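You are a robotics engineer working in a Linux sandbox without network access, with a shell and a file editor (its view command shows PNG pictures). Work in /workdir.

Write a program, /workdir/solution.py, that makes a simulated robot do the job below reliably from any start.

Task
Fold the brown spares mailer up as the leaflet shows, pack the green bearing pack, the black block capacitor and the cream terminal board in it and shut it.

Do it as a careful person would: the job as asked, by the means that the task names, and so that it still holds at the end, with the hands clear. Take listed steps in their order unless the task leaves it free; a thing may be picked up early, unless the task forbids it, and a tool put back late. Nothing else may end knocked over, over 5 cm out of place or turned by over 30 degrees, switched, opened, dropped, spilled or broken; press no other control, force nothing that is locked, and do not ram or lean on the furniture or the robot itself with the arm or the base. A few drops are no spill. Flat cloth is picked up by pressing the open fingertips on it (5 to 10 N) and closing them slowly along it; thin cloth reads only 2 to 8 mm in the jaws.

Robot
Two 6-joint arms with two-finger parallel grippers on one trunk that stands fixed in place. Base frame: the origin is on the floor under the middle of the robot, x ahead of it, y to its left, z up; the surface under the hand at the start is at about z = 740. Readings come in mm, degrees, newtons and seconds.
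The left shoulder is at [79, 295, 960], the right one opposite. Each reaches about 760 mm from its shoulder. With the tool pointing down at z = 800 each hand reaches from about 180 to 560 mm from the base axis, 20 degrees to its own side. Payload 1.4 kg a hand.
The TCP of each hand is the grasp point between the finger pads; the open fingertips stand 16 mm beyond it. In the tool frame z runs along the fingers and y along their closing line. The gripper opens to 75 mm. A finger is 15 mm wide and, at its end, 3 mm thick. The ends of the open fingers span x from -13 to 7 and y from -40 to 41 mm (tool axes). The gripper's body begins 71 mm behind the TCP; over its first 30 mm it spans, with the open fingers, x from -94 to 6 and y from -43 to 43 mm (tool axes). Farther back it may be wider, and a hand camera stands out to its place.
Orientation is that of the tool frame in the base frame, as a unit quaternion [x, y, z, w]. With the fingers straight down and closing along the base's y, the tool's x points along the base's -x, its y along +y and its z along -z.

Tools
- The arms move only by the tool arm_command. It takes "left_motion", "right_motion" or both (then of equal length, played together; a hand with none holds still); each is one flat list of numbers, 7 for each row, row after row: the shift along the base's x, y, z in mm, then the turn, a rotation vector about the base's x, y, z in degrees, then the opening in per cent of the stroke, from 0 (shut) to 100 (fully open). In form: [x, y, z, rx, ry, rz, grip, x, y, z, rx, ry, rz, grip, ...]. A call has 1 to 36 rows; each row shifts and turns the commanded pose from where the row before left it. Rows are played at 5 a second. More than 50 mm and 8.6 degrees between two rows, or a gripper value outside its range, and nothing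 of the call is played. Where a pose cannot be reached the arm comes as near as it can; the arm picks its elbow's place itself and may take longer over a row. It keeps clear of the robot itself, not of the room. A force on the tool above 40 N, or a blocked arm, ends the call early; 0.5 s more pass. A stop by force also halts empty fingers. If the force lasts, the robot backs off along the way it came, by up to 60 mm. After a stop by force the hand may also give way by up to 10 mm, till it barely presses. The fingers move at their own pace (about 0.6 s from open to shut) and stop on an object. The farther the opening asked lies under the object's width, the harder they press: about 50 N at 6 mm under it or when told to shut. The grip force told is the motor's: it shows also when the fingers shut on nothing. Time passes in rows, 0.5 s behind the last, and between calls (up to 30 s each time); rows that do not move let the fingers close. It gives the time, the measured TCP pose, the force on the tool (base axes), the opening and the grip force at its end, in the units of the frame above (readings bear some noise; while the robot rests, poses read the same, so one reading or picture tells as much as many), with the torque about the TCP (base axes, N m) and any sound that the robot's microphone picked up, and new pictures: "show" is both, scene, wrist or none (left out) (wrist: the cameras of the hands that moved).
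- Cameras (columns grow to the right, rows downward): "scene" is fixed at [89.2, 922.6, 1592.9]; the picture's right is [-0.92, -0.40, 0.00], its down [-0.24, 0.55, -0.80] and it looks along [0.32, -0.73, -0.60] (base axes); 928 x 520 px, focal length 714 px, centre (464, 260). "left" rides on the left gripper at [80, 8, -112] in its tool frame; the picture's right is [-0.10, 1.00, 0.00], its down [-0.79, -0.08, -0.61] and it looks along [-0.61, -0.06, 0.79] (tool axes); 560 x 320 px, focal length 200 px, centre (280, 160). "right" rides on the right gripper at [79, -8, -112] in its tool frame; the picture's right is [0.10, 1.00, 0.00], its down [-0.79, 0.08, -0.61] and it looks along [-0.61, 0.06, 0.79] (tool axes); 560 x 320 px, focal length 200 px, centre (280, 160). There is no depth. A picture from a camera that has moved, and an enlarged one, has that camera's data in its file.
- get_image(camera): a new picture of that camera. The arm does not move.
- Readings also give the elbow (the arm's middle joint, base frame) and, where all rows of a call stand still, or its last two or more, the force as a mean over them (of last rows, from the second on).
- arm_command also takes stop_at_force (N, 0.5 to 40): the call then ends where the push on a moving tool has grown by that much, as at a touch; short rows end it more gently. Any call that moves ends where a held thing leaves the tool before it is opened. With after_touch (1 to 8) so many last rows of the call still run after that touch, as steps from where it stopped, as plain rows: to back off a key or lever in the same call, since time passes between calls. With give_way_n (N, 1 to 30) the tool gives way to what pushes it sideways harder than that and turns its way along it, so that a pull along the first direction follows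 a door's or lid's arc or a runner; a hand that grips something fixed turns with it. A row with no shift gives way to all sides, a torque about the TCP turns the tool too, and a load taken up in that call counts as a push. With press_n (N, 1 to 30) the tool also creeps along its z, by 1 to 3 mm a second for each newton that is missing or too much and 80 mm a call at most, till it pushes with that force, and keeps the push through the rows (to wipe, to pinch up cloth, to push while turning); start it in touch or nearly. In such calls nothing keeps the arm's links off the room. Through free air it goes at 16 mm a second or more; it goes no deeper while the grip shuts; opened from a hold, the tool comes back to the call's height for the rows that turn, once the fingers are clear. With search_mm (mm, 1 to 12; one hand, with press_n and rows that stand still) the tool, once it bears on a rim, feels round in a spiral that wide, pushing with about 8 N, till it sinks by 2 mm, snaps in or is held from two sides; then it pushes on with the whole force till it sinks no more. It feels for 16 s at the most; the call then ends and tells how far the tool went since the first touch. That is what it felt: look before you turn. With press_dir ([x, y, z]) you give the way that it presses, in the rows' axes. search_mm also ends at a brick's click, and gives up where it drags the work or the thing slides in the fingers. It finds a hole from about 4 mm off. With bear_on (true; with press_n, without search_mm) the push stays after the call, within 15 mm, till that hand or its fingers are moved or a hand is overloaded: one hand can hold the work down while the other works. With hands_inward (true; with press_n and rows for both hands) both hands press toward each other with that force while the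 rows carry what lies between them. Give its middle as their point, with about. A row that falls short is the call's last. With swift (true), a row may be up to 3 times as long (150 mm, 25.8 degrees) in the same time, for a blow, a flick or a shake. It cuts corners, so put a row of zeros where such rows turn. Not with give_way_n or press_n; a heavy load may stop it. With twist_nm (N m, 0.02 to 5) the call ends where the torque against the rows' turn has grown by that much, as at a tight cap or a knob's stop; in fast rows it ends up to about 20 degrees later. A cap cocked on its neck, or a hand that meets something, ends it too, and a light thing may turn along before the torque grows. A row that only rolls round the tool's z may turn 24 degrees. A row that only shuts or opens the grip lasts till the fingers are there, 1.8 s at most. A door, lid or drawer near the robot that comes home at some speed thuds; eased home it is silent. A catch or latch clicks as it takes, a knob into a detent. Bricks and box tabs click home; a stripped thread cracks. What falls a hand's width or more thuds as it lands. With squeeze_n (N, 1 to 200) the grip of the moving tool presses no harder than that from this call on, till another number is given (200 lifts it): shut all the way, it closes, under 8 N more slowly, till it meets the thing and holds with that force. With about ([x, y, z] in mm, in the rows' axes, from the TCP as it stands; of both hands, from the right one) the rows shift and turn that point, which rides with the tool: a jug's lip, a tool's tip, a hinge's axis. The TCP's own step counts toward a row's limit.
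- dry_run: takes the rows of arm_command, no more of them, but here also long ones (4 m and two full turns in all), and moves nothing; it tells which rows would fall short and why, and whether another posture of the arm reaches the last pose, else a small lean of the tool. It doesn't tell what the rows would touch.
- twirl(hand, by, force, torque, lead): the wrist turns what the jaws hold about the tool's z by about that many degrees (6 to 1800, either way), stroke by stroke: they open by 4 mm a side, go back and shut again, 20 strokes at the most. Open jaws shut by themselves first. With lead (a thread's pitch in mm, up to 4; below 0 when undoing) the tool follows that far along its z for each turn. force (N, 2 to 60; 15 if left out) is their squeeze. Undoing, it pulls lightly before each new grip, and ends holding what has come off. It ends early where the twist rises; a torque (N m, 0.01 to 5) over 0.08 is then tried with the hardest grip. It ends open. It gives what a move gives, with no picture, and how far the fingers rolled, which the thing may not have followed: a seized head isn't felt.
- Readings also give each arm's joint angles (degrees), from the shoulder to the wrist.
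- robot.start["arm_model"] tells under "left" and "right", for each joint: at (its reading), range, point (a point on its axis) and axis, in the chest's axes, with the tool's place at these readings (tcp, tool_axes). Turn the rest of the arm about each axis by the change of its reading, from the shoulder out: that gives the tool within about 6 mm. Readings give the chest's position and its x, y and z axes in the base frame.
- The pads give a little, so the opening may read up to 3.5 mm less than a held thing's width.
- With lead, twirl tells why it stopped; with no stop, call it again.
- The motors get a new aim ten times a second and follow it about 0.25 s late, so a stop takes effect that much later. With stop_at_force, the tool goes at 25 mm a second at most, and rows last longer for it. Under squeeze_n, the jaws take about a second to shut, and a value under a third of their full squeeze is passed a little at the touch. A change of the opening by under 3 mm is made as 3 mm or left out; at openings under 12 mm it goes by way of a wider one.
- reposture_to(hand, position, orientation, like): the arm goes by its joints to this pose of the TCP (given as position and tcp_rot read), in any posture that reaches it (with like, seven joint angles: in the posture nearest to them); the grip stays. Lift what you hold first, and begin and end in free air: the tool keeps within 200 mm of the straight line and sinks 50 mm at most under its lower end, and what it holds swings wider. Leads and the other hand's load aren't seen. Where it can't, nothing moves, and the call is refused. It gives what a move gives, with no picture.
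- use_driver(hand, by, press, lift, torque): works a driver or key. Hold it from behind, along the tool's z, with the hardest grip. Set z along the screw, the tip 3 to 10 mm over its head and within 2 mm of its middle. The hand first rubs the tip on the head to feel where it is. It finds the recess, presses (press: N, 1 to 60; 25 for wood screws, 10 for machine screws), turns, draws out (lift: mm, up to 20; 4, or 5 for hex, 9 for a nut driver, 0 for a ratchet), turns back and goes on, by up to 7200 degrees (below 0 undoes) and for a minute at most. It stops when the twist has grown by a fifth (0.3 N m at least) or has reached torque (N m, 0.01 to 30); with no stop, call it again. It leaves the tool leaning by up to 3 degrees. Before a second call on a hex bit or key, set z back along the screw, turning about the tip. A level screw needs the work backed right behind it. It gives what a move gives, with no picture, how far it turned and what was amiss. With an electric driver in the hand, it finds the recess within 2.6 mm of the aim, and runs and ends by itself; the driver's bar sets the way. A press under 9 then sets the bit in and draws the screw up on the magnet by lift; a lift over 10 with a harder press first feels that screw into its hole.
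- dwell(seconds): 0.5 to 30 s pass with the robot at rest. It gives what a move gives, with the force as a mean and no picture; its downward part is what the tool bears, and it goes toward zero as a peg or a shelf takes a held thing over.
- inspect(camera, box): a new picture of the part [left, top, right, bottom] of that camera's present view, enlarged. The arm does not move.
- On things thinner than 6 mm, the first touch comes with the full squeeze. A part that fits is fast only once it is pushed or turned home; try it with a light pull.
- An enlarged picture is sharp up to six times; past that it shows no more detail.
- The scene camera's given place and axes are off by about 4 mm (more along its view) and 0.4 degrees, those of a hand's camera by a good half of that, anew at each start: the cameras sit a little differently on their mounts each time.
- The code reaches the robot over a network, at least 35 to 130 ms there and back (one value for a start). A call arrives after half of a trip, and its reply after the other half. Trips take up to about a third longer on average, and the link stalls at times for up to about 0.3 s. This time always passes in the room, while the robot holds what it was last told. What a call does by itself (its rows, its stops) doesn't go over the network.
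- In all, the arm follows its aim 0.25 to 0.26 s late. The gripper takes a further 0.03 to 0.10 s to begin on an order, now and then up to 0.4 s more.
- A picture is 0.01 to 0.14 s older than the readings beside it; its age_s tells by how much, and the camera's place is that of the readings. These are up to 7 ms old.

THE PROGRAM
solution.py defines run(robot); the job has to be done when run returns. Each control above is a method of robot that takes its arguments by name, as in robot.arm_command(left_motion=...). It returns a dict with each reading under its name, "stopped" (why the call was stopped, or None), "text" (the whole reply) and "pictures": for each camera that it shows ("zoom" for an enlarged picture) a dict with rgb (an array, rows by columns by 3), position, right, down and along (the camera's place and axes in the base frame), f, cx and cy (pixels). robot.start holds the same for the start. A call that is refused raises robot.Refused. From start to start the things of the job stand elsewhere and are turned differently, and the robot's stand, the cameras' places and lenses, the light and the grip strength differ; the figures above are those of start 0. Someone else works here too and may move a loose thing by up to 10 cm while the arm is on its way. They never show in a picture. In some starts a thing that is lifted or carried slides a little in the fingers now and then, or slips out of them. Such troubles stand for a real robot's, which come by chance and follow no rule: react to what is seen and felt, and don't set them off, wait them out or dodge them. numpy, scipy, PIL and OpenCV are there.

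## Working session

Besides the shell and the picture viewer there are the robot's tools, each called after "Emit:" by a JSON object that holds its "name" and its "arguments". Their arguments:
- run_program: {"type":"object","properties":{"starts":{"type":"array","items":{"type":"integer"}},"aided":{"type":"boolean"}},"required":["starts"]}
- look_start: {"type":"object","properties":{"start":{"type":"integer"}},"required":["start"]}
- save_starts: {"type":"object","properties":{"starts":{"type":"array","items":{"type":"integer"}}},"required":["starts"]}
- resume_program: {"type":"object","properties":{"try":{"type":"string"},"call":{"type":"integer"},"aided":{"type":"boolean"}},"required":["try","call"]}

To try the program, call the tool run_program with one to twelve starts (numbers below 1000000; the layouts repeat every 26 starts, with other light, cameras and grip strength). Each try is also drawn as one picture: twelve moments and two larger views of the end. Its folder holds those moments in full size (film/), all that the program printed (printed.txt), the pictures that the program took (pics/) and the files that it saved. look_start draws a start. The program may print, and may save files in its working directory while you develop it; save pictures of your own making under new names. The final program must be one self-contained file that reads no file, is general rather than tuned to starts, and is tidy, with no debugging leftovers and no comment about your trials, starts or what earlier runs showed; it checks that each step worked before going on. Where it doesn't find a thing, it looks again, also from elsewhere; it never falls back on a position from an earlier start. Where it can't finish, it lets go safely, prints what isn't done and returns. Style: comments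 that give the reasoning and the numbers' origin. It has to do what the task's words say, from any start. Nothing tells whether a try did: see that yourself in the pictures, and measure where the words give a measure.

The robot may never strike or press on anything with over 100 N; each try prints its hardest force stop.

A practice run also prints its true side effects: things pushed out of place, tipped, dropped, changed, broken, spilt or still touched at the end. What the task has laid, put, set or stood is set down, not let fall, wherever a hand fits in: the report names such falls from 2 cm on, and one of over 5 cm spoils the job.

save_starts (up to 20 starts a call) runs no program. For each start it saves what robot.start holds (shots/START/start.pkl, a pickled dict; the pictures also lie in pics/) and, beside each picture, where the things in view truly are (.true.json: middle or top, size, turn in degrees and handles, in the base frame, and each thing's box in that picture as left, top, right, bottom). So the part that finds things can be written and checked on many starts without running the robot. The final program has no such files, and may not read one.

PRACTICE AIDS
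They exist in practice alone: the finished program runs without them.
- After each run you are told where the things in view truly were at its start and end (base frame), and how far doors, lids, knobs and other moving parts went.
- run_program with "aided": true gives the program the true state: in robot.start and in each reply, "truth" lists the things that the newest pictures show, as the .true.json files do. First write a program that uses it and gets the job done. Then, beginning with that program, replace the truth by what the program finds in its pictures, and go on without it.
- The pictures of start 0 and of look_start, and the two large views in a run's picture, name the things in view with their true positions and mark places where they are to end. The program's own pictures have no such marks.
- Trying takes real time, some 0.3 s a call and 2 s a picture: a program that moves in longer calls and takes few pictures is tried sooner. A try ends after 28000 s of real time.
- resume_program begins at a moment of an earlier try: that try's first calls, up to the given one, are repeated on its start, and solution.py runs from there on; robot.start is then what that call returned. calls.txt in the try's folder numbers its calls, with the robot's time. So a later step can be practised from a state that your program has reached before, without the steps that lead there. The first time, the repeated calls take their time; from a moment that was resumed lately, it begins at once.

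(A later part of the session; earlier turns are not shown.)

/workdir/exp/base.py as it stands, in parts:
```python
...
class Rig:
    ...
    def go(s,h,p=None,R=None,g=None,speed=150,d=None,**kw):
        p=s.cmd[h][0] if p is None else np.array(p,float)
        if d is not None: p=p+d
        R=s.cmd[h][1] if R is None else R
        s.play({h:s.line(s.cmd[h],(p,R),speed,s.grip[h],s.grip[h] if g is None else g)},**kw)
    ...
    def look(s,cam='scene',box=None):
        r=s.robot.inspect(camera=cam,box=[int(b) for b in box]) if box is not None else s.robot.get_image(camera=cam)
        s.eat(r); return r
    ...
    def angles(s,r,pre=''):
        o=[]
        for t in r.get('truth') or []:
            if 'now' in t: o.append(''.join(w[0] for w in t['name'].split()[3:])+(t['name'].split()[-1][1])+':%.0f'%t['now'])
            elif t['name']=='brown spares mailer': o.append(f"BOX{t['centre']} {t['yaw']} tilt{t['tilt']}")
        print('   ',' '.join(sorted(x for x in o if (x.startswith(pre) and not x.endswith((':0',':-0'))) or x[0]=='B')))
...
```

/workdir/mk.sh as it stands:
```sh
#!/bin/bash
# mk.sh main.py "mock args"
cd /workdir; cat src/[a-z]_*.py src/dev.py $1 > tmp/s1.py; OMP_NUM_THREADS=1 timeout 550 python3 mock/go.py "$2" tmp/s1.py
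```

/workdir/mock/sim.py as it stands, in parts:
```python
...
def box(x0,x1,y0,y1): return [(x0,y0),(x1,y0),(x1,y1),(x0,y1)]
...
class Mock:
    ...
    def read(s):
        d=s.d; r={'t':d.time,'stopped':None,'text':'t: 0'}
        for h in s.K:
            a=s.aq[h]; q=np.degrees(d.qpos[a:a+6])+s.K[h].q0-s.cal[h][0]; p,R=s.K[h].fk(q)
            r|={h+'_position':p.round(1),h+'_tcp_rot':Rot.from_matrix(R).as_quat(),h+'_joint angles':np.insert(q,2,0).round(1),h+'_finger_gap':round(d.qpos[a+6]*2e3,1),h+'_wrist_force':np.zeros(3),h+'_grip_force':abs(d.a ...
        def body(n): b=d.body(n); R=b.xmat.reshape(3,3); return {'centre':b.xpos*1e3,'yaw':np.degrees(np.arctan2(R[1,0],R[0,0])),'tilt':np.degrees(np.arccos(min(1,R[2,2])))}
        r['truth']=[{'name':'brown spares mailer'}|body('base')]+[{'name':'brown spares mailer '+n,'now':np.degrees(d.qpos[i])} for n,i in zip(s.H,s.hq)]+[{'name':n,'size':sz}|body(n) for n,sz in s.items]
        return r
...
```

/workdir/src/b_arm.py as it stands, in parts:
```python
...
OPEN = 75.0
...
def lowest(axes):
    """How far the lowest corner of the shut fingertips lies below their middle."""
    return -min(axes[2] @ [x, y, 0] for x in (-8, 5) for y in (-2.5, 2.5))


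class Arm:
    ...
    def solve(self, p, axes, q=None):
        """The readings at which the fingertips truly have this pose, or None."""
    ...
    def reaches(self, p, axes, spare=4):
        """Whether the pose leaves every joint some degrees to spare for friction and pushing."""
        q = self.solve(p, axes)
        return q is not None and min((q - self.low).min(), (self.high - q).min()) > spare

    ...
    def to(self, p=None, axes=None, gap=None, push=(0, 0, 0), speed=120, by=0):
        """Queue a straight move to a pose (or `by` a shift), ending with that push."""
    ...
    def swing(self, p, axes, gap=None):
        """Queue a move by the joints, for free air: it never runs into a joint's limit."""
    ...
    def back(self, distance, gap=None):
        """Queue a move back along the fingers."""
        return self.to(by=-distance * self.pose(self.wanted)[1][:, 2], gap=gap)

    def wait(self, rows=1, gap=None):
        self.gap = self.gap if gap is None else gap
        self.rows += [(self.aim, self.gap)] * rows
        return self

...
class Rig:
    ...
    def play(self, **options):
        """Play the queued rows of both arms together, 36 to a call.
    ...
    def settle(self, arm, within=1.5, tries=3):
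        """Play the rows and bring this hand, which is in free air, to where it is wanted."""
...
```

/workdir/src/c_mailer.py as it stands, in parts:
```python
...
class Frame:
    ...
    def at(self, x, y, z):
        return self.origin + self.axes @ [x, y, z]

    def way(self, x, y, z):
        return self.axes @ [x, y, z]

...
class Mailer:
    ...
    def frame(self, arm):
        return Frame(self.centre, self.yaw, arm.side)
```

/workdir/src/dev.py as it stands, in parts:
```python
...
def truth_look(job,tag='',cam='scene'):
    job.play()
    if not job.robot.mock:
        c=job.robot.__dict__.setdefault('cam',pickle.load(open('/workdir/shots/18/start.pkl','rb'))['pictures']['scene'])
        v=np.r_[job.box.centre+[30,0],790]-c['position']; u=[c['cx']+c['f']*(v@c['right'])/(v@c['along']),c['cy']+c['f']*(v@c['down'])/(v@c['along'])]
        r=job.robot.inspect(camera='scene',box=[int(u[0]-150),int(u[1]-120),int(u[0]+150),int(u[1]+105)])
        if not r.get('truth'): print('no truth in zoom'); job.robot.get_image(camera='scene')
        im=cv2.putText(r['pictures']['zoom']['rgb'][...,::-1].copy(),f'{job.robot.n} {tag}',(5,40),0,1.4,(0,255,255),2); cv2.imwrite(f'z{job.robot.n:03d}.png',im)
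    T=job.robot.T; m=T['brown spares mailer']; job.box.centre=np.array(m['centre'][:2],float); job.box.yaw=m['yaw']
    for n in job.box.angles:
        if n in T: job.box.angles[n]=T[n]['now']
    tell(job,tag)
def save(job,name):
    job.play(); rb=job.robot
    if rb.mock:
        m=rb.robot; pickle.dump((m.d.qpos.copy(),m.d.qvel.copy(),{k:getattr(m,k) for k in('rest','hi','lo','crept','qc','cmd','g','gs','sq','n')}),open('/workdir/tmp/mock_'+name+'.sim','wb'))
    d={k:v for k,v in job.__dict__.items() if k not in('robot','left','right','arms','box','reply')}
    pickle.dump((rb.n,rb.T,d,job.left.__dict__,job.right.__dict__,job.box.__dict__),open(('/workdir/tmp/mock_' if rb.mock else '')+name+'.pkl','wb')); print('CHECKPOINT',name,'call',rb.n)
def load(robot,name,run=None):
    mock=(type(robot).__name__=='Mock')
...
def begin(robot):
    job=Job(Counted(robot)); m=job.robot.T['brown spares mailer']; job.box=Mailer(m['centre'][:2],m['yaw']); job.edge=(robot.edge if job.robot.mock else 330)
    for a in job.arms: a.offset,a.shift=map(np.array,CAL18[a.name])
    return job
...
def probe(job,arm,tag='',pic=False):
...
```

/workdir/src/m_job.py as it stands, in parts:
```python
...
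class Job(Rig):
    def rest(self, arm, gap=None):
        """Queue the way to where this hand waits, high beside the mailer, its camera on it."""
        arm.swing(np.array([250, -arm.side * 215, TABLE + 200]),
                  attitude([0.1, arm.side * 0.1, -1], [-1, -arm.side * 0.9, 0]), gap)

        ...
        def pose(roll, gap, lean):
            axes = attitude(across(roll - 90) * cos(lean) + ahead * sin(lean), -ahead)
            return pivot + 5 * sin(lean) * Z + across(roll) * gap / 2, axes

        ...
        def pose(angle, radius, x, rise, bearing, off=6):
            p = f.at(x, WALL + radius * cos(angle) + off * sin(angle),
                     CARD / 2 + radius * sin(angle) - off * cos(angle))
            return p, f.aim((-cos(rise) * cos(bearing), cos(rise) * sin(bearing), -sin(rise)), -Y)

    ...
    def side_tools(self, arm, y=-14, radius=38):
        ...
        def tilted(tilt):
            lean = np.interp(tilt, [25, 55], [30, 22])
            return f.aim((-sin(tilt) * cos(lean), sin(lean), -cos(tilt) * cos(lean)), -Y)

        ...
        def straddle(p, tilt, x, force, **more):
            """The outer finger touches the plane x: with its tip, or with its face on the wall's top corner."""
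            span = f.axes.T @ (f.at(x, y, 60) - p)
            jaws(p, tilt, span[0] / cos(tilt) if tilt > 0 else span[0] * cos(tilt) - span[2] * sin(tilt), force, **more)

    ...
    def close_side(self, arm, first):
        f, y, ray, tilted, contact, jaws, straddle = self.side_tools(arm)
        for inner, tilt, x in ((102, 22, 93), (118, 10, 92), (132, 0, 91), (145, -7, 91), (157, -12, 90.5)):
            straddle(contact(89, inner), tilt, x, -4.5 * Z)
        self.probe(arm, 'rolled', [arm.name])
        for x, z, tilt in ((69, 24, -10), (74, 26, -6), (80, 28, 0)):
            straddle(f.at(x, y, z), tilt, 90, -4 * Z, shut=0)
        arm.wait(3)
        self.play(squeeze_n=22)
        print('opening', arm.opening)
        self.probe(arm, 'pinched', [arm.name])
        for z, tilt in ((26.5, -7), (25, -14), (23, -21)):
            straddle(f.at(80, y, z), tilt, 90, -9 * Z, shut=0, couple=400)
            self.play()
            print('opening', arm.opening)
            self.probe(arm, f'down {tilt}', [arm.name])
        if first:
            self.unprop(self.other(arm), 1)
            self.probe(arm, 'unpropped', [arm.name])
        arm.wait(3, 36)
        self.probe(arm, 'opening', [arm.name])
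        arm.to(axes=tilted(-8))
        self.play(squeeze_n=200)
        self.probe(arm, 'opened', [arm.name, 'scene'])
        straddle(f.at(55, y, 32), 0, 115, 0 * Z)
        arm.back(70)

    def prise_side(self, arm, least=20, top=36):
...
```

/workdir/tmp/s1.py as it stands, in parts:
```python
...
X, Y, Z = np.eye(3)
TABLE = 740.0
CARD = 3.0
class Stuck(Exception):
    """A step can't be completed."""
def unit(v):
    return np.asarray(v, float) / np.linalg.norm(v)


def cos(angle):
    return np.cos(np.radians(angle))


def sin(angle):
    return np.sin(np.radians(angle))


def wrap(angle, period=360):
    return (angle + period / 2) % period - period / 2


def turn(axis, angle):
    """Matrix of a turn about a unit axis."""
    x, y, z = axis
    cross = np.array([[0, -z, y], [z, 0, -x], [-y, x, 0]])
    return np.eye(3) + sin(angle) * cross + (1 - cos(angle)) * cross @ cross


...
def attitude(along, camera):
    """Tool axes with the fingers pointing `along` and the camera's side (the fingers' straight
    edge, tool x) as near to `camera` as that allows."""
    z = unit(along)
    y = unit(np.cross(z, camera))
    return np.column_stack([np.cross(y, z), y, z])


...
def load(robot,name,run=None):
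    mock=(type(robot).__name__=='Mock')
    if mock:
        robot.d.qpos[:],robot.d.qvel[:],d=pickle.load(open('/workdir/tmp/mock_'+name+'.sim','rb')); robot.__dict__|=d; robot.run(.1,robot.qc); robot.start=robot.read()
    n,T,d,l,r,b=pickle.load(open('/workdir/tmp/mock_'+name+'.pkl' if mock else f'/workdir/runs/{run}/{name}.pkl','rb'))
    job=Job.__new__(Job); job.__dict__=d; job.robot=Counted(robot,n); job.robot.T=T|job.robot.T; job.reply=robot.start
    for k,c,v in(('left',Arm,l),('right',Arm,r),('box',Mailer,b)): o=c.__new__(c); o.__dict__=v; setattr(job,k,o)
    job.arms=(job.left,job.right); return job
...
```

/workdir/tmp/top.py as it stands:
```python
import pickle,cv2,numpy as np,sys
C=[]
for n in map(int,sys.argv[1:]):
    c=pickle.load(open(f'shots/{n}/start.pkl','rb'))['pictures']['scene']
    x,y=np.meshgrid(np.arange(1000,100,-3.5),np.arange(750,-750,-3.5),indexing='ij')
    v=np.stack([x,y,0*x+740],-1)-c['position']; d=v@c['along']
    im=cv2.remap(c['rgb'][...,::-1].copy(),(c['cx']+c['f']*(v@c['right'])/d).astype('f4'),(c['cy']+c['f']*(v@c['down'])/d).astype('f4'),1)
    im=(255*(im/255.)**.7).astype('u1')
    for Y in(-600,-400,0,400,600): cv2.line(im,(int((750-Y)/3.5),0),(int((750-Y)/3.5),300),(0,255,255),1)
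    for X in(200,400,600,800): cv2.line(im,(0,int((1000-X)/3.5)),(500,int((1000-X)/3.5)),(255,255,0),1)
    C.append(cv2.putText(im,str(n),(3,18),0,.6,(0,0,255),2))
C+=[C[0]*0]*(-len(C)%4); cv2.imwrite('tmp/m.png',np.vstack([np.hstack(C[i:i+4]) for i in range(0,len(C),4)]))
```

View /workdir/tmp/m.png

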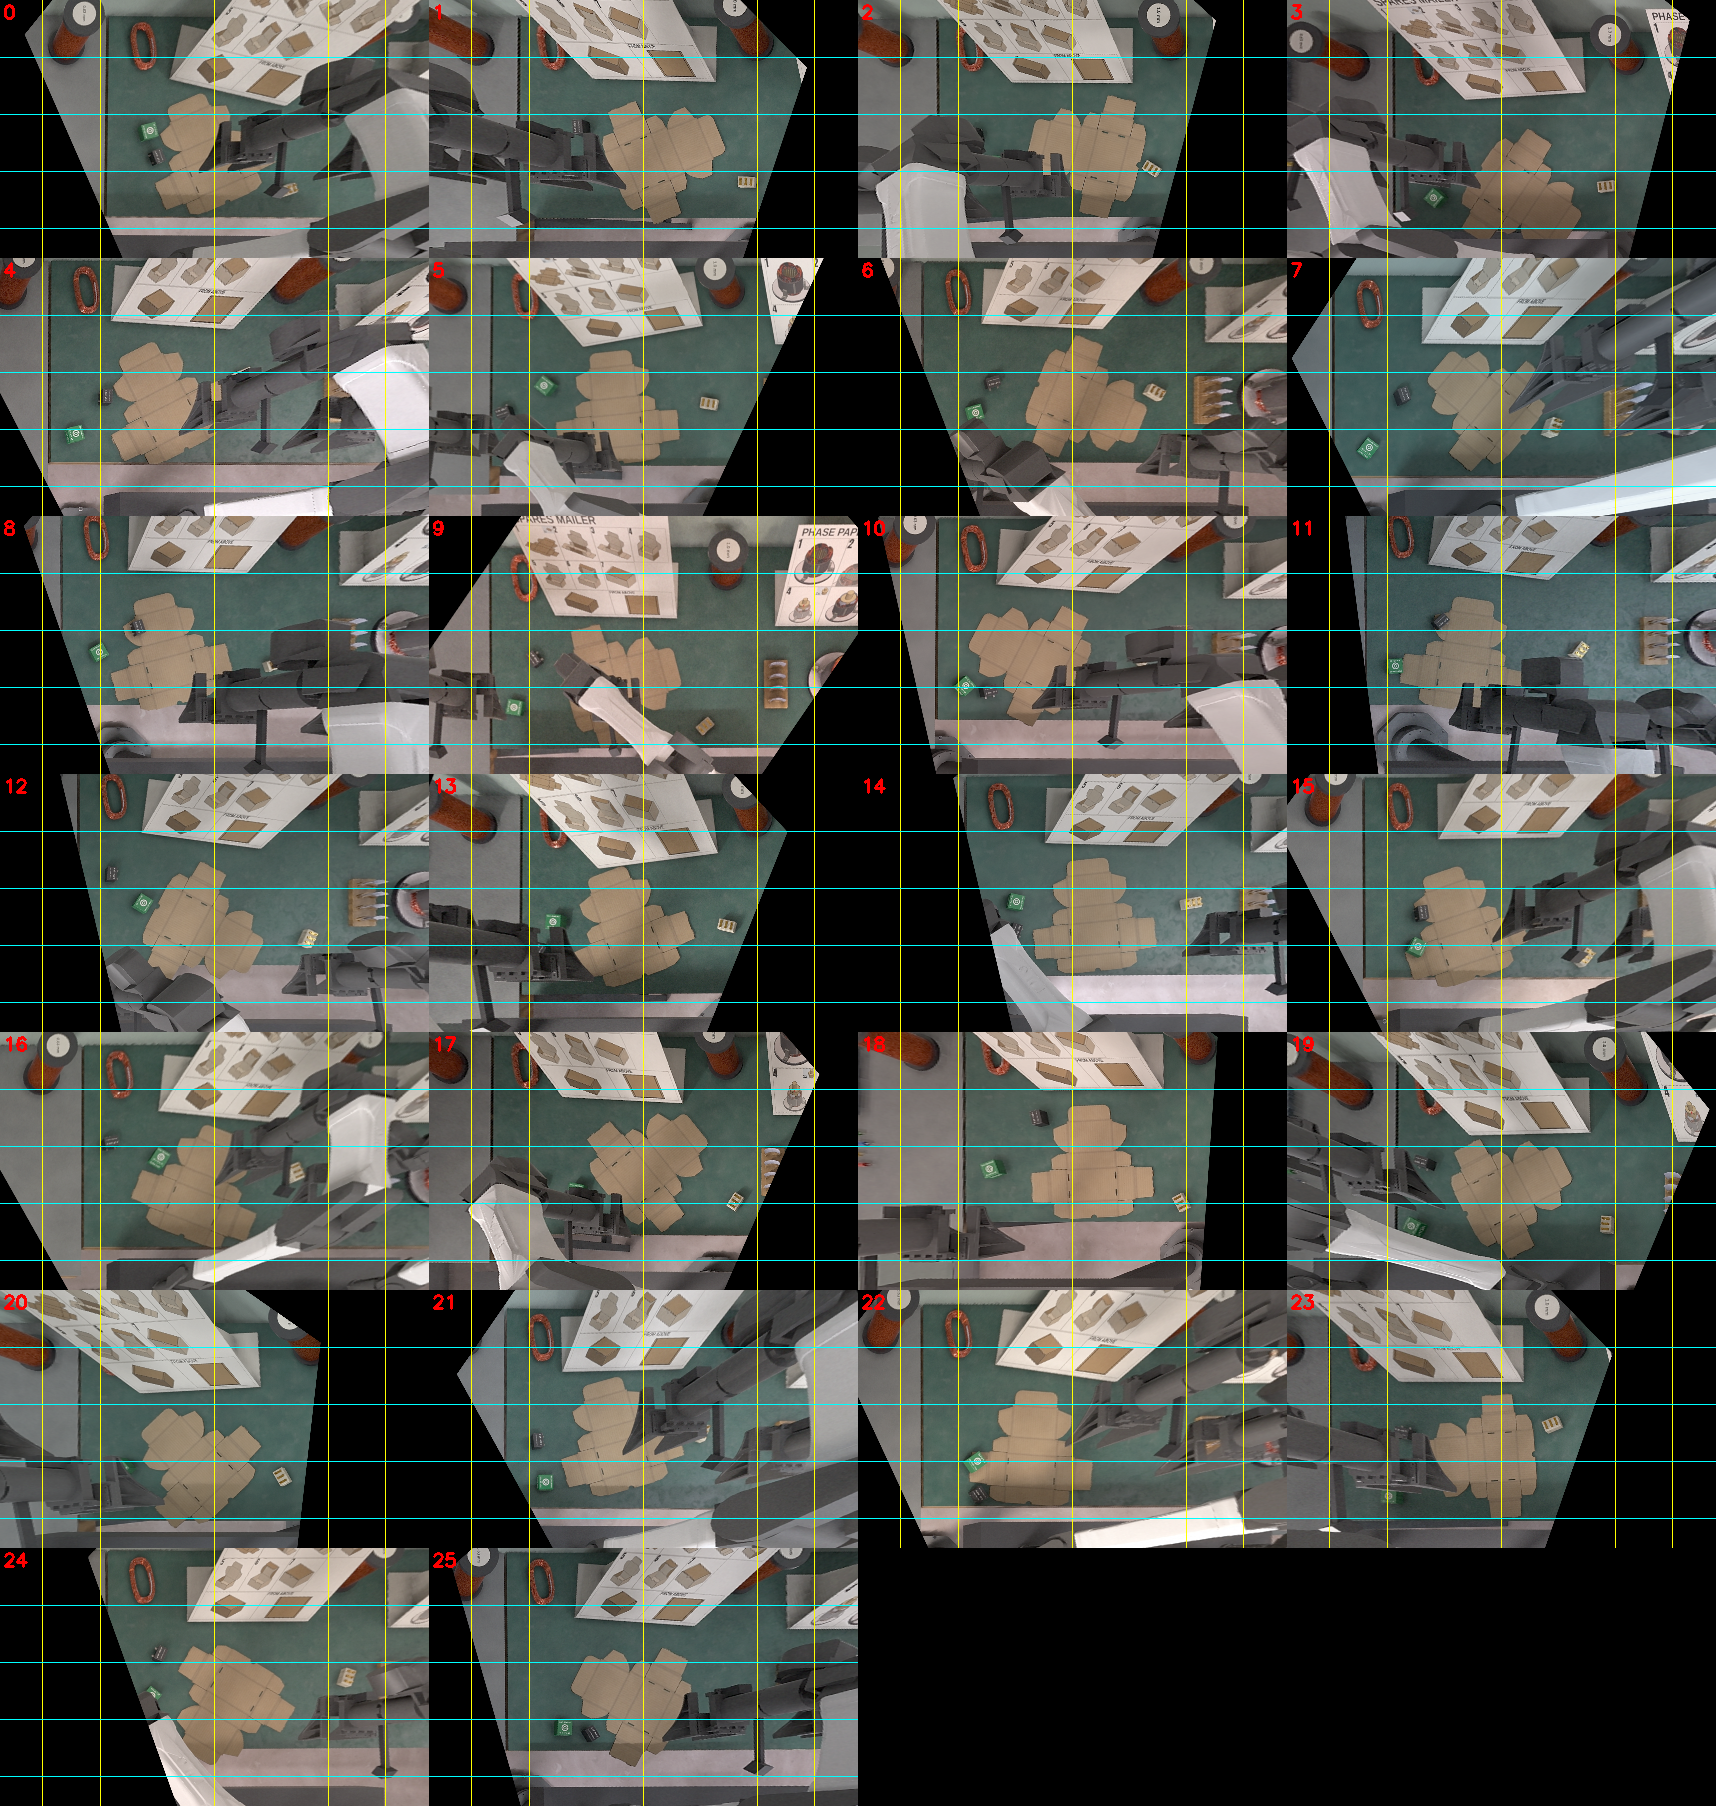

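```bash
cd /workdir
cat mock/sim.py mock/go.py mock/view.py
```

```text
# my own rough physics stand-in (development only): checks paths for reach, collisions and jams
import mujoco,numpy as np,pickle,cv2,sys
from scipy.spatial.transform import Rotation as Rot
from scipy.spatial import ConvexHull
exec(open('/workdir/exp/base.py').read().split('class Rig')[0]); exec(open('/workdir/exp/kin.py').read())
CAL18={'left':([0.15,1.34,-0.84,-4.78,1.45,-2.22],[-22.5,-1.44,5.5]),'right':([-0.84,-0.01,0.63,1.57,0.31,0.26],[5.5,4.16,0.71])}
S=lambda v:' '.join('%.6g'%x for x in np.ravel(v))
def box(x0,x1,y0,y1): return [(x0,y0),(x1,y0),(x1,y1),(x0,y1)]
def panels():
    P={'base':(None,None,None,0,[box(-79.2,79.2,-56.5,56.5)]+[box(s*79.2,s*84,a,b) for s in(1,-1) for a,b in((-56.5,-41.4),(-17.8,17.8),(41.4,56.5))]+[box(s*84,s*88.4,-56.5,56.5) for s in(1,-1)]),
       'front wall':('base',(0,-56.5),(-1,0),170,[box(-85,85,-114.3,-56.5)]),'back wall':('base',(0,56.5),(1,0),170,[box(-85,85,56.5,114.5)]),
       'lid':('back wall',(0,114.5),(1,0),154,[box(-77,77,114.5,224)]),'tuck':('lid',(0,224),(1,0),145,[[(-72.3,224),(72.3,224),(72.3,254),(65.9,269.6),(50.3,276),(-50.3,276),(-65.9,269.6),(-72.3,254)]])}
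    for s,n in((1,'right '),(-1,'left ')):
        m=lambda L,t=1:[(s*x,t*y) for x,y in L]
        ear=[(85,60),(133.3,60),(137.3,64),(137.3,96.4),(112.5,110.4),(85,112.4)]
        P[n+'front ear']=('front wall',(s*85,-80),(0,-s),52,[m(ear,-1)]); P[n+'back ear']=('back wall',(s*85,80),(0,-s),52,[m(ear)])
        P[n+'outer wall']=('base',(s*88.4,0),(0,-s),116,[m(box(88.4,146.3,-57.9,57.9))]); P[n+'wall top']=(n+'outer wall',(s*146.3,0),(0,-s),106,[m(box(146.3,153.1,-54,54))])
        P[n+'inner wall']=(n+'wall top',(s*153.1,0),(0,-s),108,[m([(153.1,-54),(209,-50.8),(209,50.8),(153.1,54)])]+[m([(209,19),(212,21),(212,38.5),(209,40.5)],t) for t in(1,-1)])
        P[n+'lid wing']=('lid',(s*77,170),(0,-s),100,[m([(77,117.3),(85,118.8),(93,122.5),(101,128.5),(109,138),(125.8,163.5),(125.8,200.5),(77,217.5)])])
    return P
SEC=[(16,-8,2.5),(-15,-32,7),(-43,-61,19),(-53,-95,23),(-64,-95,24)]
class Refused(Exception): pass
class Mock:
    Refused=Refused
    def __init__(s,blank=(400,0,-90),edge=335,items=(),cal=CAL18,start=18,K=1.1,mu=.85,angles={},mt=.9):
        st=pickle.load(open(f'/workdir/shots/{start}/start.pkl','rb')); s.cal=cal; s.edge=edge; s.K={h:Kin(st,h) for h in cal}; s.P=panels(); s.V={}; A=[]
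        def mesh(name,V,ex,mass=0):
            V=np.array(V,float)/1000; s.V[name]=V; A.append(f'<mesh name="{name}" vertex="{S(V)}"/>'); return f'<geom name="{name}" type="mesh" mesh="{name}" mass="{mass}" {ex}/>'
        def blk(x,y,z): return [(a,b,c) for a in x for b in y for c in z]
        def cyl(a,b,r):
            a,b=np.array(a,float),np.array(b,float); Q=tool(b-a,[.3,.9,.1]); return [e+r*(Q[:,0]*np.cos(t)+Q[:,1]*np.sin(t)) for e in(a,b) for t in np.arange(10)*np.pi/5]
        X=mesh('table',blk((edge,1000),(-800,800),(715,740)),f'friction="{mt}" contype="1" conaffinity="30"')
        X+=mesh('stand',blk((-60,170),(-450,450),(800,870)),'contype="32" conaffinity="14"')
        def panel(n):
            par,pv,ax,L,G=s.P[n]; x=f'<body name="{n}"'+(f' pos="{S([blank[0]/1e3,blank[1]/1e3,.7415])}" euler="0 0 {blank[2]}"><freejoint name="base"/>' if not par else f'><joint name="{n}" pos="{S([pv[0]/1e3,pv[1]/1e3,0])}" axis="{S([*ax,0])}" range="-100 172" stiffness="{K*L/1e3}" damping="{L*4e-5}" armature="2e-5"/>')
            for i,g in enumerate(G): x+=mesh(f'{n}#{i}',[(a,b,z) for a,b in g for z in(-1.5,1.5)],'friction=".5" contype="2" conaffinity="31"',ConvexHull(g).volume*5e-7)
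            return x+''.join(panel(c) for c in s.P if s.P[c][0]==n)+'</body>'
        X+=panel('base'); s.items=[]
        for n,sz,(x,y,yaw) in items:
            s.items.append((n,sz)); X+=f'<body name="{n}" pos="{S([x/1e3,y/1e3,.743+sz[2]/2e3])}" euler="0 0 {yaw}"><freejoint/>'+mesh(n,blk(*[(-v/2,v/2) for v in sz]),'friction=".6" contype="16" conaffinity="31"',.05)+'</body>'
        act=''
        for h,bit in(('left',4),('right',8)):
            k=s.K[h]; ex=f'friction="{mu}" contype="{bit}" conaffinity="{31-bit}"'; T=lambda V:[k.p0+k.R0@v for v in np.array(V,float)]; pt=k.pt; w=k.p0+k.R0@[-44.5,0,-166]
            geo=[[],[cyl(pt[1],pt[2],32)],[cyl(pt[2],pt[3],30)],[cyl(pt[3]-k.ax[3]*38,pt[3]+k.ax[3]*38,34),cyl(pt[3]+(pt[4]-w),pt[4],25),cyl(w+unit(pt[4]-w)*32,w+unit(pt[4]-w)*95,30)],[cyl(w+k.R0[:,2]*20,w-k.R0[:,2]*28,30)],
                 [T(blk((-97,4),(-40,40),(-88,-64))),T(cyl((-44.5,0,-88),(-44.5,0,-145),29)),T(blk((-17,72),(-5,5),(-126,-116))),T([(83+a,b,-118+c) for a,c in((16,0),(-16,0),(0,16),(0,-16)) for b in(-20,20)])]]
            for j in range(6):
                X+=f'<body name="{h}{j}" gravcomp="1"'+(f' pos="{S(np.array(cal[h][1])/1e3)}"' if j==0 else '')+f'><inertial pos="{S(pt[min(j+1,5)]/1e3)}" mass=".3" diaginertia=".001 .001 .001"/><joint name="{h}{j}" pos="{S(pt[j]/1e3)}" axis="{S(k.ax[j])}" damping="{[9,9,7,1.2,1,.8][j]}" armature=".02" frictionloss="{[.42,1.9,1.05,.15,.13,.12][j]}" solimpfriction=".999 .9999 .001" solreffriction=".004 1"/>'
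                X+=''.join(mesh(f'{h} {["","upper","fore","wrist","motor","body"][j]}#{i}' if j<5 else f'{h} {["body","motor5","stalk","camera"][i]}',g,ex) for i,g in enumerate(geo[j]))
                act+=f'<position joint="{h}{j}" kp="{[80,80,80,10,10,10][j]}"/>'
            for f in(1,-1):
                X+=f'<body gravcomp="1"><inertial pos="{S(k.p0/1e3)}" mass=".03" diaginertia="1e-5 1e-5 1e-5"/><joint name="{h}f{f}" type="slide" axis="{S(k.R0[:,1]*f)}" range="0 .0375" armature="1" damping="150"/>'
                for i in range(4): X+=mesh(f'{h} {"tip" if i==0 else "finger"}#{f}{i}',T([(x,f*y,z) for z,xb,t in SEC[i:i+2] for x in(5,xb) for y in(0,t)]),ex)
                X+='</body>'
            X+='</body>'*6; act+=f'<position joint="{h}f1" kp="30000" forcerange="-100 100"/>'
        ex=''.join(f'<exclude body1="{a} outer wall" body2="{b} wall"/>' for a in('left','right') for b in('front','back'))
        eq=''.join(f'<joint joint1="{h}f1" joint2="{h}f-1" solref=".004 1"/>' for h in cal)
        s.m=m=mujoco.MjModel.from_xml_string(f'<mujoco><option timestep=".002" integrator="implicitfast" cone="elliptic" impratio="20"/><default><geom solref=".004 1" solimp=".99 .999 .001"/></default><asset>{"".join(A)}</asset><worldbody>{X}</worldbody><equality>{eq}</equality><actuator>{act}</actuator></mujoco>')
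        s.d=d=mujoco.MjData(m); s.H=[n for n in s.P if n!='base']; s.hq=np.array([m.joint(n).qposadr[0] for n in s.H]); s.aq={h:m.joint(h+'0').qposadr[0] for h in cal}
        s.hj=np.array([m.joint(n).id for n in s.H]); s.M=np.array([s.P[n][3]*K/1e3 for n in s.H]); s.rest=np.array([angles.get(n,0.) for n in s.H],float); s.hi=s.rest/.57+12; s.lo=s.rest-12; s.crept=s.rest*.1; d.qpos[s.hq]=np.radians(s.rest)
        s.qc={h:s.K[h].q0.copy() for h in cal}; s.cmd={h:s.K[h].fk(s.qc[h]) for h in cal}; s.g={h:75. for h in cal}; s.gs=dict(s.g); s.sq={h:50 for h in cal}
        for h in cal: d.qpos[s.aq[h]:s.aq[h]+6]=np.radians(cal[h][0]); d.qpos[s.aq[h]+6:s.aq[h]+8]=.0375
        s.trace=None; s.film=[]; s.hits={}; s.n=0; s.run(.3,s.qc); s.start=dict(st)|s.read()
    def run(s,T,q1):
        m,d=s.m,s.d; q0=dict(s.qc); n=int(round(T/.02)); f=np.zeros(6)
        for i in range(1,n+1):
            for a,h in enumerate(('left','right')):
                d.ctrl[7*a:7*a+6]=np.radians(q0[h]+(q1[h]-q0[h])*i/n+s.cal[h][0]-s.K[h].q0+[0,.25,-.05,.15,0,0])
                s.gs[h]+=np.clip(s.g[h]-s.gs[h],-2.5,2.5); d.ctrl[7*a+6]=(s.gs[h]-(3 if s.gs[h]==0 else 0))/2e3; m.actuator_forcerange[7*a+6]=[-2*min(50,s.sq[h]),100]
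            t=np.degrees(d.qpos[s.hq]); up=np.maximum(0,t-s.hi); dn=np.maximum(0,s.lo-t); cr=np.where(np.abs(t-s.rest)>12,np.maximum(0,.2*np.abs(t-s.rest)-s.crept),0)*.02/7; s.crept+=cr
            s.rest+=.57*(up-dn)+np.sign(t-s.rest)*cr; s.hi+=up-dn; s.lo=np.where(dn>0,s.lo-dn,np.where(up+cr>0,np.minimum(s.rest-12,t),s.lo)); m.qpos_spring[s.hq]=np.radians(s.rest); m.jnt_stiffness[s.hj]=s.M*(1+s.hi/1000)/np.radians(np.maximum(np.maximum(18,7+.43*s.hi),np.abs(t-s.rest)))
            mujoco.mj_step(m,d,10)
            if i%2==0:
                F={}
                for c in range(d.ncon):
                    a,b=sorted(m.geom(int(g)).name.split('#')[0] for g in d.contact[c].geom)
                    if any(x.split()[-1] in('tip','finger','body','motor','motor5','stalk','camera','wrist','fore','upper') for x in(a,b)): mujoco.mj_contactForce(m,d,c,f); F[a,b]=F.get((a,b),0)+f[0]
                for k,v in F.items(): s.hits[k]=max(s.hits.get(k,0),v)
        if s.trace:
            h=s.trace; a=s.aq[h]; p,R=s.K[h].fk(np.degrees(d.qpos[a:a+6])+s.K[h].q0); b=d.body('base'); B=b.xmat.reshape(3,3)
            print('    f%d'%len(s.film),B.T@(p+R[:,2]*16+s.cal[h][1]-b.xpos*1e3)+[0,0,1.5],' '.join(f'{a}/{b} {v:.0f}' for (a,b),v in F.items()).replace('right ','R').replace('left ','L'))
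        s.qc=dict(q1); s.film.append((s.n,d.qpos.copy()))
    def read(s):
        d=s.d; r={'t':d.time,'stopped':None,'text':'t: 0'}
        for h in s.K:
            a=s.aq[h]; q=np.degrees(d.qpos[a:a+6])+s.K[h].q0-s.cal[h][0]; p,R=s.K[h].fk(q)
            r|={h+'_position':p.round(1),h+'_tcp_rot':Rot.from_matrix(R).as_quat(),h+'_joint angles':np.insert(q,2,0).round(1),h+'_finger_gap':round(d.qpos[a+6]*2e3,1),h+'_wrist_force':np.zeros(3),h+'_grip_force':abs(d.actuator_force[6+7*(h=='right')])/2}
        def body(n): b=d.body(n); R=b.xmat.reshape(3,3); return {'centre':b.xpos*1e3,'yaw':np.degrees(np.arctan2(R[1,0],R[0,0])),'tilt':np.degrees(np.arccos(min(1,R[2,2])))}
        r['truth']=[{'name':'brown spares mailer'}|body('base')]+[{'name':'brown spares mailer '+n,'now':np.degrees(d.qpos[i])} for n,i in zip(s.H,s.hq)]+[{'name':n,'size':sz}|body(n) for n,sz in s.items]
        return r
    def arm_command(s,left_motion=None,right_motion=None,squeeze_n=None,**k):
        M={h:np.reshape(v,(-1,7)) for h,v in(('left',left_motion),('right',right_motion)) if v is not None}; s.n+=1
        for h,v in M.items():
            if len(v)>36 or np.linalg.norm(v[:,:3],axis=1).max()>50 or np.linalg.norm(v[:,3:6],axis=1).max()>8.6: raise Refused('row too long')
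            if squeeze_n: s.sq[h]=squeeze_n
        for i in range(len(next(iter(M.values())))):
            q=dict(s.qc)
            for h,v in M.items():
                s.cmd[h]=(s.cmd[h][0]+v[i,:3],rv(v[i,3:6])@s.cmd[h][1]); q[h],e=s.K[h].ik(*s.cmd[h],q[h]); s.g[h]=v[i,6]*.75
                if e>1: print('MOCK: row short',h,e)
            s.run(.2,q)
        s.run(.5,s.qc); return s.read()
    def dwell(s,seconds): s.n+=1; s.run(seconds,s.qc); return s.read()
    def get_image(s,**k): s.n+=1; return s.read()
    def report(s):
        o=', '.join(f"{a}/{b} {v:.0f}".replace('right ','R').replace('left ','L') for (a,b),v in sorted(s.hits.items()) if v>.25); s.hits={}; return o
    def draw(s,qpos,eye,at,W=400,H=300,f=620):
        d=mujoco.MjData(s.m); d.qpos[:]=qpos; mujoco.mj_kinematics(s.m,d); al=unit(np.subtract(at,eye)); rt=unit(np.cross(al,[0,0,1.])); C=np.c_[rt,np.cross(al,rt),al]
        im=np.full((H,W,3),200,'u1'); Z=np.zeros((H,W),'f4'); uu,vv=np.meshgrid((np.arange(W)-W/2)/f,(np.arange(H)-H/2)/f)
        for n,V in s.V.items():
            b=s.m.geom(n).bodyid[0]; X=((V@d.xmat[b].reshape(3,3).T+d.xpos[b])*1e3)
            if n=='table': X[:,1]=np.clip(X[:,1],at[1]-300,at[1]+300); X[:,0]=np.clip(X[:,0],0,at[0]+300)
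            X=(X-eye)@C
            if X[:,2].min()<40 or any(w in n for w in('upper','fore','wrist','motor','stand')): continue
            col=np.array((90,110,60) if n=='table' else (110,160,210) if n.split('#')[0] in s.P else (170,110,110) if n[:5]=='left ' else (120,120,170) if n[:5]=='right' else (60,220,60)); h=ConvexHull(X); uv=X[:,:2]/X[:,2:]*f+[W/2,H/2]
            for t,e in zip(h.simplices,h.equations):
                if e[3]<=0: continue
                k=np.zeros((H,W),'u1'); cv2.fillConvexPoly(k,np.round(uv[t]*16).astype('i4'),1,8,4); k=np.nonzero(k); z=np.minimum(-(e[0]*uu[k]+e[1]*vv[k]+e[2])/e[3],1/X[t,2].min()); w=z>Z[k]; k=(k[0][w],k[1][w]); Z[k]=z[w]; im[k]=col*(.7+.4*(e[:3]@unit([-.4,-.7,-.5])))
        return im
    def sheet(s,idx,eye,at,name='/workdir/tmp/m.png',cols=3):
        I=[cv2.putText(s.draw(s.film[i][1],np.array(eye,float),at),f'{i} c{s.film[i][0]}',(3,14),0,.5,(0,0,0)) for i in idx]; I+=[I[0]*0]*(-len(I)%cols)
        cv2.imwrite(name,np.vstack([np.hstack(I[i:i+cols]) for i in range(0,len(I),cols)]))
# go.py "Mock args" [film indices] [eye] : run solution.py on my mock
import sys,time,traceback
exec(open('/workdir/mock/sim.py').read())
G={}; exec(compile(open(sys.argv[2] if len(sys.argv)>2 else '/workdir/solution.py').read(),'solution.py','exec'),G)
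m=eval('Mock('+sys.argv[1]+')'); t=time.time()
try: G['run'](m)
except Exception: print(''.join(traceback.format_exc().splitlines(True)[-7:]))
print('wall %.0f s, film %d'%(time.time()-t,len(m.film))); pickle.dump(m.film,open('/workdir/tmp/film.pkl','wb')); open('/workdir/tmp/args','w').write(sys.argv[1])
# view.py "indices" "eye offset" 
import sys
exec(open('/workdir/mock/sim.py').read())
m=eval('Mock('+open('/workdir/tmp/args').read()+')'); m.film=pickle.load(open('/workdir/tmp/film.pkl','rb')); idx=list(eval(sys.argv[1]))
at=m.film[idx[0]][1][:3]*1e3+[0,0,50]; m.sheet(idx,at+(eval(sys.argv[2]) if len(sys.argv)>2 else (-450,-300,380)),at,cols=min(3,len(idx)))
```

```bash
cd /workdir && python3 - <<'E'
s=open('mock/sim.py').read()
s=s.replace("angles={},mt=.9):\n","angles={},mt=.9,rigid=False):\n        R={'front wall':89.5,'back wall':89,**{a+b:v for a in('left ','right ') for b,v in(('front ear',89.5),('back ear',89.5),('outer wall',89.6),('wall top',86),('inner wall',94))}} if rigid else {}; angles=R|angles\n")
s=s.replace("s.crept=s.rest*.1;","s.crept=s.rest*.1; s.M*=[60 if n in R else 1 for n in s.H];")
s=s.replace("""eq=''.join(f'<joint joint1="{h}f1" joint2="{h}f-1" solref=".004 1"/>' for h in cal)""","""eq=''.join(f'<joint joint1="{h}f1" joint2="{h}f-1" solref=".004 1"/>' for h in cal)+''.join(f'<joint joint1="{n}" polycoef="{np.radians(v)} 0 0 0 0" solref=".004 1" solimp=".99 .999 .001"/>' for n,v in R.items())""")
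s=s.replace(" s.M*=[60 if n in R else 1 for n in s.H];","")
open('mock/sim.py','w').write(s)

s=open('src/c_mailer.py').read()
s+='''

class Part:
    """A thing to pack: its length, width and height, and where it lies."""

    def __init__(self, name, size):
        self.name, self.size = name, np.array(size, float)
        self.centre, self.yaw, self.floor = None, 0.0, TABLE
'''
open('src/c_mailer.py','w').write(s)

s=open('src/m_job.py').read()
s=s.replace("""        arm.wait(3, 36)
        self.probe(arm, 'opening', [arm.name])
        arm.to(axes=tilted(-8))
        self.play(squeeze_n=200)
        self.probe(arm, 'opened', [arm.name, 'scene'])
        straddle(f.at(55, y, 32), 0, 115, 0 * Z)
        arm.back(70)
""","""        arm.wait(3, 62)
        self.probe(arm, 'opening', [arm.name])
        arm.to(f.at(84, y - 6, 28), tilted(0))
        self.play(squeeze_n=200)
        self.probe(arm, 'opened', [arm.name])
        arm.back(70)
""")
s=s.replace("lean = np.interp(tilt, [25, 55], [30, 22])","lean = np.interp(tilt, [35, 55], [32, 22])")
s+='''
    # ---- packing

    def grip(self, centre, floor, bearing, lean):
        """The pose that has a part's middle between the pads and the fingertips 5 mm over what it
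        lies on. The hand leans toward its camera's side, which has this bearing."""
        camera = turn(Z, bearing) @ X
        axes = attitude(-camera * sin(lean) - Z * cos(lean), camera)
        pad = axes @ [-5, 0, -8]
        return np.array([*(centre - pad[:2]), floor + 5 + lowest(axes)]), axes

    def grips(self, arm, part, quarters, leans):
        """The reachable grips of a part as (bearing, lean), the least strained one first."""
        found = []
        for lean in leans:
            for quarter in quarters:
                bearing = part.yaw + 90 * quarter
                p, axes = self.grip(part.centre, part.floor, bearing, lean)
                if arm.reaches(p, axes) and arm.reaches(p + 45 * Z, axes):
                    found.append((lean + abs(arm.solve(p, axes)[5]) / 10, bearing, lean))
        return [grip[1:] for grip in sorted(found)]

    def pick(self, arm, part, bearing, lean):
        p, axes = self.grip(part.centre, part.floor, bearing, lean)
        width = part.size[int(abs(sin(bearing - part.yaw)) < 0.7)]
        arm.swing(p + 45 * Z, axes, OPEN).to(p + 25 * Z)
        self.settle(arm, 2)
        arm.to(p, speed=60)
        self.settle(arm, 2.5, 1)
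        arm.wait(4, 0).to(by=32 * Z, speed=80)
        self.play()
        print('picked', part.name, arm.opening, width, 'lean', lean)
        return width

    def set_down(self, arm, p, axes, width, slide=0):
        """Lower the held part till it bears on what is under it, slide it along and let go."""
        arm.to(p + 7 * Z, axes, speed=70)
        self.settle(arm, 2, 2)
        arm.to(p - Z, speed=30).to(push=-2 * Z)
        if np.any(slide):
            arm.to(by=slide, push=2.5 * unit(slide) - Z, speed=25)
        arm.wait(1).to().wait(2, width + 9)

    def shift_part(self, arm, part, centre, bearing):
        """Lay a part at another place, turned so that the hand's camera side has this bearing."""
        grips = self.grips(arm, part, range(4), range(10, 56, 5))
        if not grips:
            raise Stuck(f"the {part.name} is out of reach")
        width = self.pick(arm, part, *grips[0])
        p, axes = self.grip(centre, TABLE, bearing, grips[0][1])
        here = arm.pose(arm.wanted)[0]
        arm.to([here[0], p[1], here[2]], axes).to(p + 32 * Z)
        self.set_down(arm, p, axes, width)
        arm.to(by=45 * Z)
        self.look('shifted')

    def pack_part(self, arm, part, x, slide):
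        f = self.box.frame(arm)
        outward = self.box.yaw + (0 if arm.side > 0 else 180)
        quarters = range(4) if part.size[0] == part.size[1] else (1, 3)
        if not self.grips(arm, part, quarters, [20]):
            self.shift_part(arm, part, f.at(200, 10, 0)[:2], outward + 45 * arm.side * -1)
        width = self.pick(arm, part, *self.grips(arm, part, quarters, [20])[0])
        p, axes = self.grip(f.at(x, -3, 0)[:2], TABLE + CARD, outward, 20)
        here = f.axes.T @ (arm.pose(arm.wanted)[0] - f.origin)
        arm.to(f.at(max(here[0], 200), here[1], here[2])).swing(f.at(190, -12, here[2]), axes)
        arm.to(f.at(150, -12, 82)).to(p + f.way(0, -5, 72))
        self.settle(arm, 3, 2)
        self.probe(arm, 'over', [arm.name, 'scene'])
        self.set_down(arm, p, axes, width, f.way(slide, 0, 0))
        self.probe(arm, 'down', [arm.name, 'scene'])
        arm.to(by=f.way(0, -3, 75), speed=80)
        self.rest(arm)
        self.look('packed')

    def pack(self):
        bearing, capacitor, board = self.parts
        self.pack_part(self.left, bearing, 46, -4)
        self.pack_part(self.left, capacitor, -14, 8)
        self.pack_part(self.right, board, 53, -5)
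'''
open('src/m_job.py','w').write(s)

s=open('src/dev.py').read()
s=s.replace("""        if n in T: job.box.angles[n]=T[n]['now']
""","""        if n in T: job.box.angles[n]=T[n]['now']
    if not hasattr(job,'parts'): job.parts=[Part('green bearing pack',(50,50,18)),Part('black block capacitor',(47,42,21)),Part('cream terminal board',(56,36,23))]
    for p in job.parts:
        if p.name in T:
            t=T[p.name]; moved=p.centre is None or np.linalg.norm(p.centre-t['centre'][:2])>1.5
            p.centre,p.yaw,p.floor=np.array(t['centre'][:2],float),t['yaw'],t['centre'][2]-p.size[2]/2
            f=job.box.frame(job.right)
            if moved: print('     ',p.name,f.axes.T@(t['centre']-f.origin),'yaw %.0f tilt %.0f'%(wrap(t['yaw']-job.box.yaw),t['tilt']))
""")
open('src/dev.py','w').write(s)
E
cat > t/c.py <<'E'
def run(robot):
    job=begin(robot); job.rest(job.left); job.rest(job.right); job.look(); job.pack(); save(job,'packed')
E
./mk.sh t/c.py "blank=(388,-9,-86),edge=330,rigid=True,angles={'lid':-2,'right lid wing':18},items=[('green bearing pack',(50,50,18),(523,263,-70)),('black block capacitor',(47,42,21),(697,124,-4)),('cream terminal board',(56,36,23),(407,-386,-152))]"
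```

```text
      green bearing pack [-261.9  153.6    9. ] yaw 16 tilt 0
      black block capacitor [-111.1  317.5   10.5] yaw 82 tilt 0
      cream terminal board [377.4  -7.3  11.5] yaw -66 tilt 0
[] c1 t2 box(388,-9,-86,tilt0) BW89 FW90 LBE89 LFE90 LIW94 LOW90 LWT86 lid-2 RBE89 RFE90 RIW94 RLW18 ROW90 RWT86
picked green bearing pack 49.8 50.0 lean 20
[over] c5 t14 box(388,-9,-86,tilt0) 
      f59 hits: green bearing pack/Ltip 100
      l tip [48.8 -8.9 80.2] miss [-0.9  0.9  1.5] F [ 0.  -0.   0.4] read [0. 0. 0.] dq [ 0.  -0.1 -0.1 -0.  -0.   0. ]
[down] c9 t19 box(388,-9,-86,tilt3) lid-7
      f79 hits: base/Ltip 4, green bearing pack/Ltip 101, Lfinger/lid 1, Lwrist/tuck 14
      l tip [38.4 -0.9  9.2] miss [ 5.5 -2.  -0.5] F [ 0.7 -0.1  0.5] read [0. 0. 0.] dq [-0.4 -0.3  0.5  0.6  0.  -0. ]
      green bearing pack [-34.7  -0.6  12.1] yaw -89 tilt 0
[packed] c10 t22 box(387,-9,-86,tilt0) lid-2
      f92 hits: green bearing pack/Ltip 2, Lwrist/tuck 1
picked black block capacitor 41.8 42.0 lean 50
  File "solution.py", line 884, in shift_part
    Job.tell=lambda job,tag='': (job.play(),tell(job,tag))
            ^^^^^^^^^^^^^^^^^^^^^^^^^^^^^^^^^^^^^^
  File "solution.py", line 211, in to
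    p = (p0 if p is None else p) + by
        ~~~~~~~~~~~~~~~~~~~~~~~~~^~~~
TypeError: can only concatenate list (not "int") to list

wall 9 s, film 128
```

```bash
cd /workdir && ls runs/046_start18/pics | head -40; cat > tmp/ov.py <<'E'
import sys,json,glob
exec(open('/workdir/mock/sim.py').read())
m=Mock()
def ov(run,name,pic):
    n,T,d,l,r,b=pickle.load(open(f'runs/{run}/{name}.pkl','rb'))
    f=glob.glob(f'runs/{run}/pics/{pic}*.png')[0]; c=json.load(open(f[:-4]+'.json')); im=cv2.imread(f); im=(255*(im/255.)**.6).astype('u1')
    D=m.d
    for h,a in(('left',l),('right',r)):
        D.qpos[m.aq[h]:m.aq[h]+6]=np.radians(a['q']+a['offset']-m.K[h].q0); D.qpos[m.aq[h]+6:m.aq[h]+8]=a['opening']/2e3
    mujoco.mj_kinematics(m.m,D)
    for n,V in m.V.items():
        if not any(w in n for w in('wrist','motor','body','camera','stalk','fore')): continue
        bb=m.m.geom(n).bodyid[0]; X=(V@D.xmat[bb].reshape(3,3).T+D.xpos[bb])*1e3-c['position']
        uv=np.c_[X@c['right'],X@c['down']]/(X@c['along'])[:,None]*c['f']+[c['cx'],c['cy']]
        cv2.polylines(im,[cv2.convexHull(uv.astype('i4'))],True,(0,255,255) if 'wrist' in n else (255,255,0),1)
    return im
cv2.imwrite('tmp/m.png',np.vstack([ov(*a) for a in eval(sys.argv[1])]))
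E
cat runs/046_start18/pics/$(ls runs/046_start18/pics | grep json | grep -v true | head -1)
```

```text
186_zoom.json
186_zoom.png
196_zoom.json
196_zoom.png
198_zoom.json
198_zoom.png
200_right.json
200_right.png
203_right.json
203_right.png
205_right.json
205_right.png
207_right.json
207_right.png
209_right.json
209_right.png
211_right.json
211_right.png
213_right.json
213_right.png
214_scene.json
214_scene.png
216_zoom.json
216_zoom.png
{"position": [401.7, -817.2, 1411.3], "right": [0.9976, -0.069, 0.0], "down": [-0.0425, -0.615, -0.7874], "along": [0.0543, 0.7855, -0.6165], "f": 1320.5, "cx": 482.5, "cy": 295.8, "age_s": 0.039}
```

```bash
cd /workdir && ls runs/045_start18/pics | grep zoom.png; python3 tmp/ov.py "[('046_start18','propright','198'),('045_start18','propleft','$(ls runs/045_start18/pics | grep zoom.png | sed -n 2p | cut -c1-3)')]"
```

```text
154_zoom.png
162_zoom.png
167_zoom.png
185_zoom.png
```

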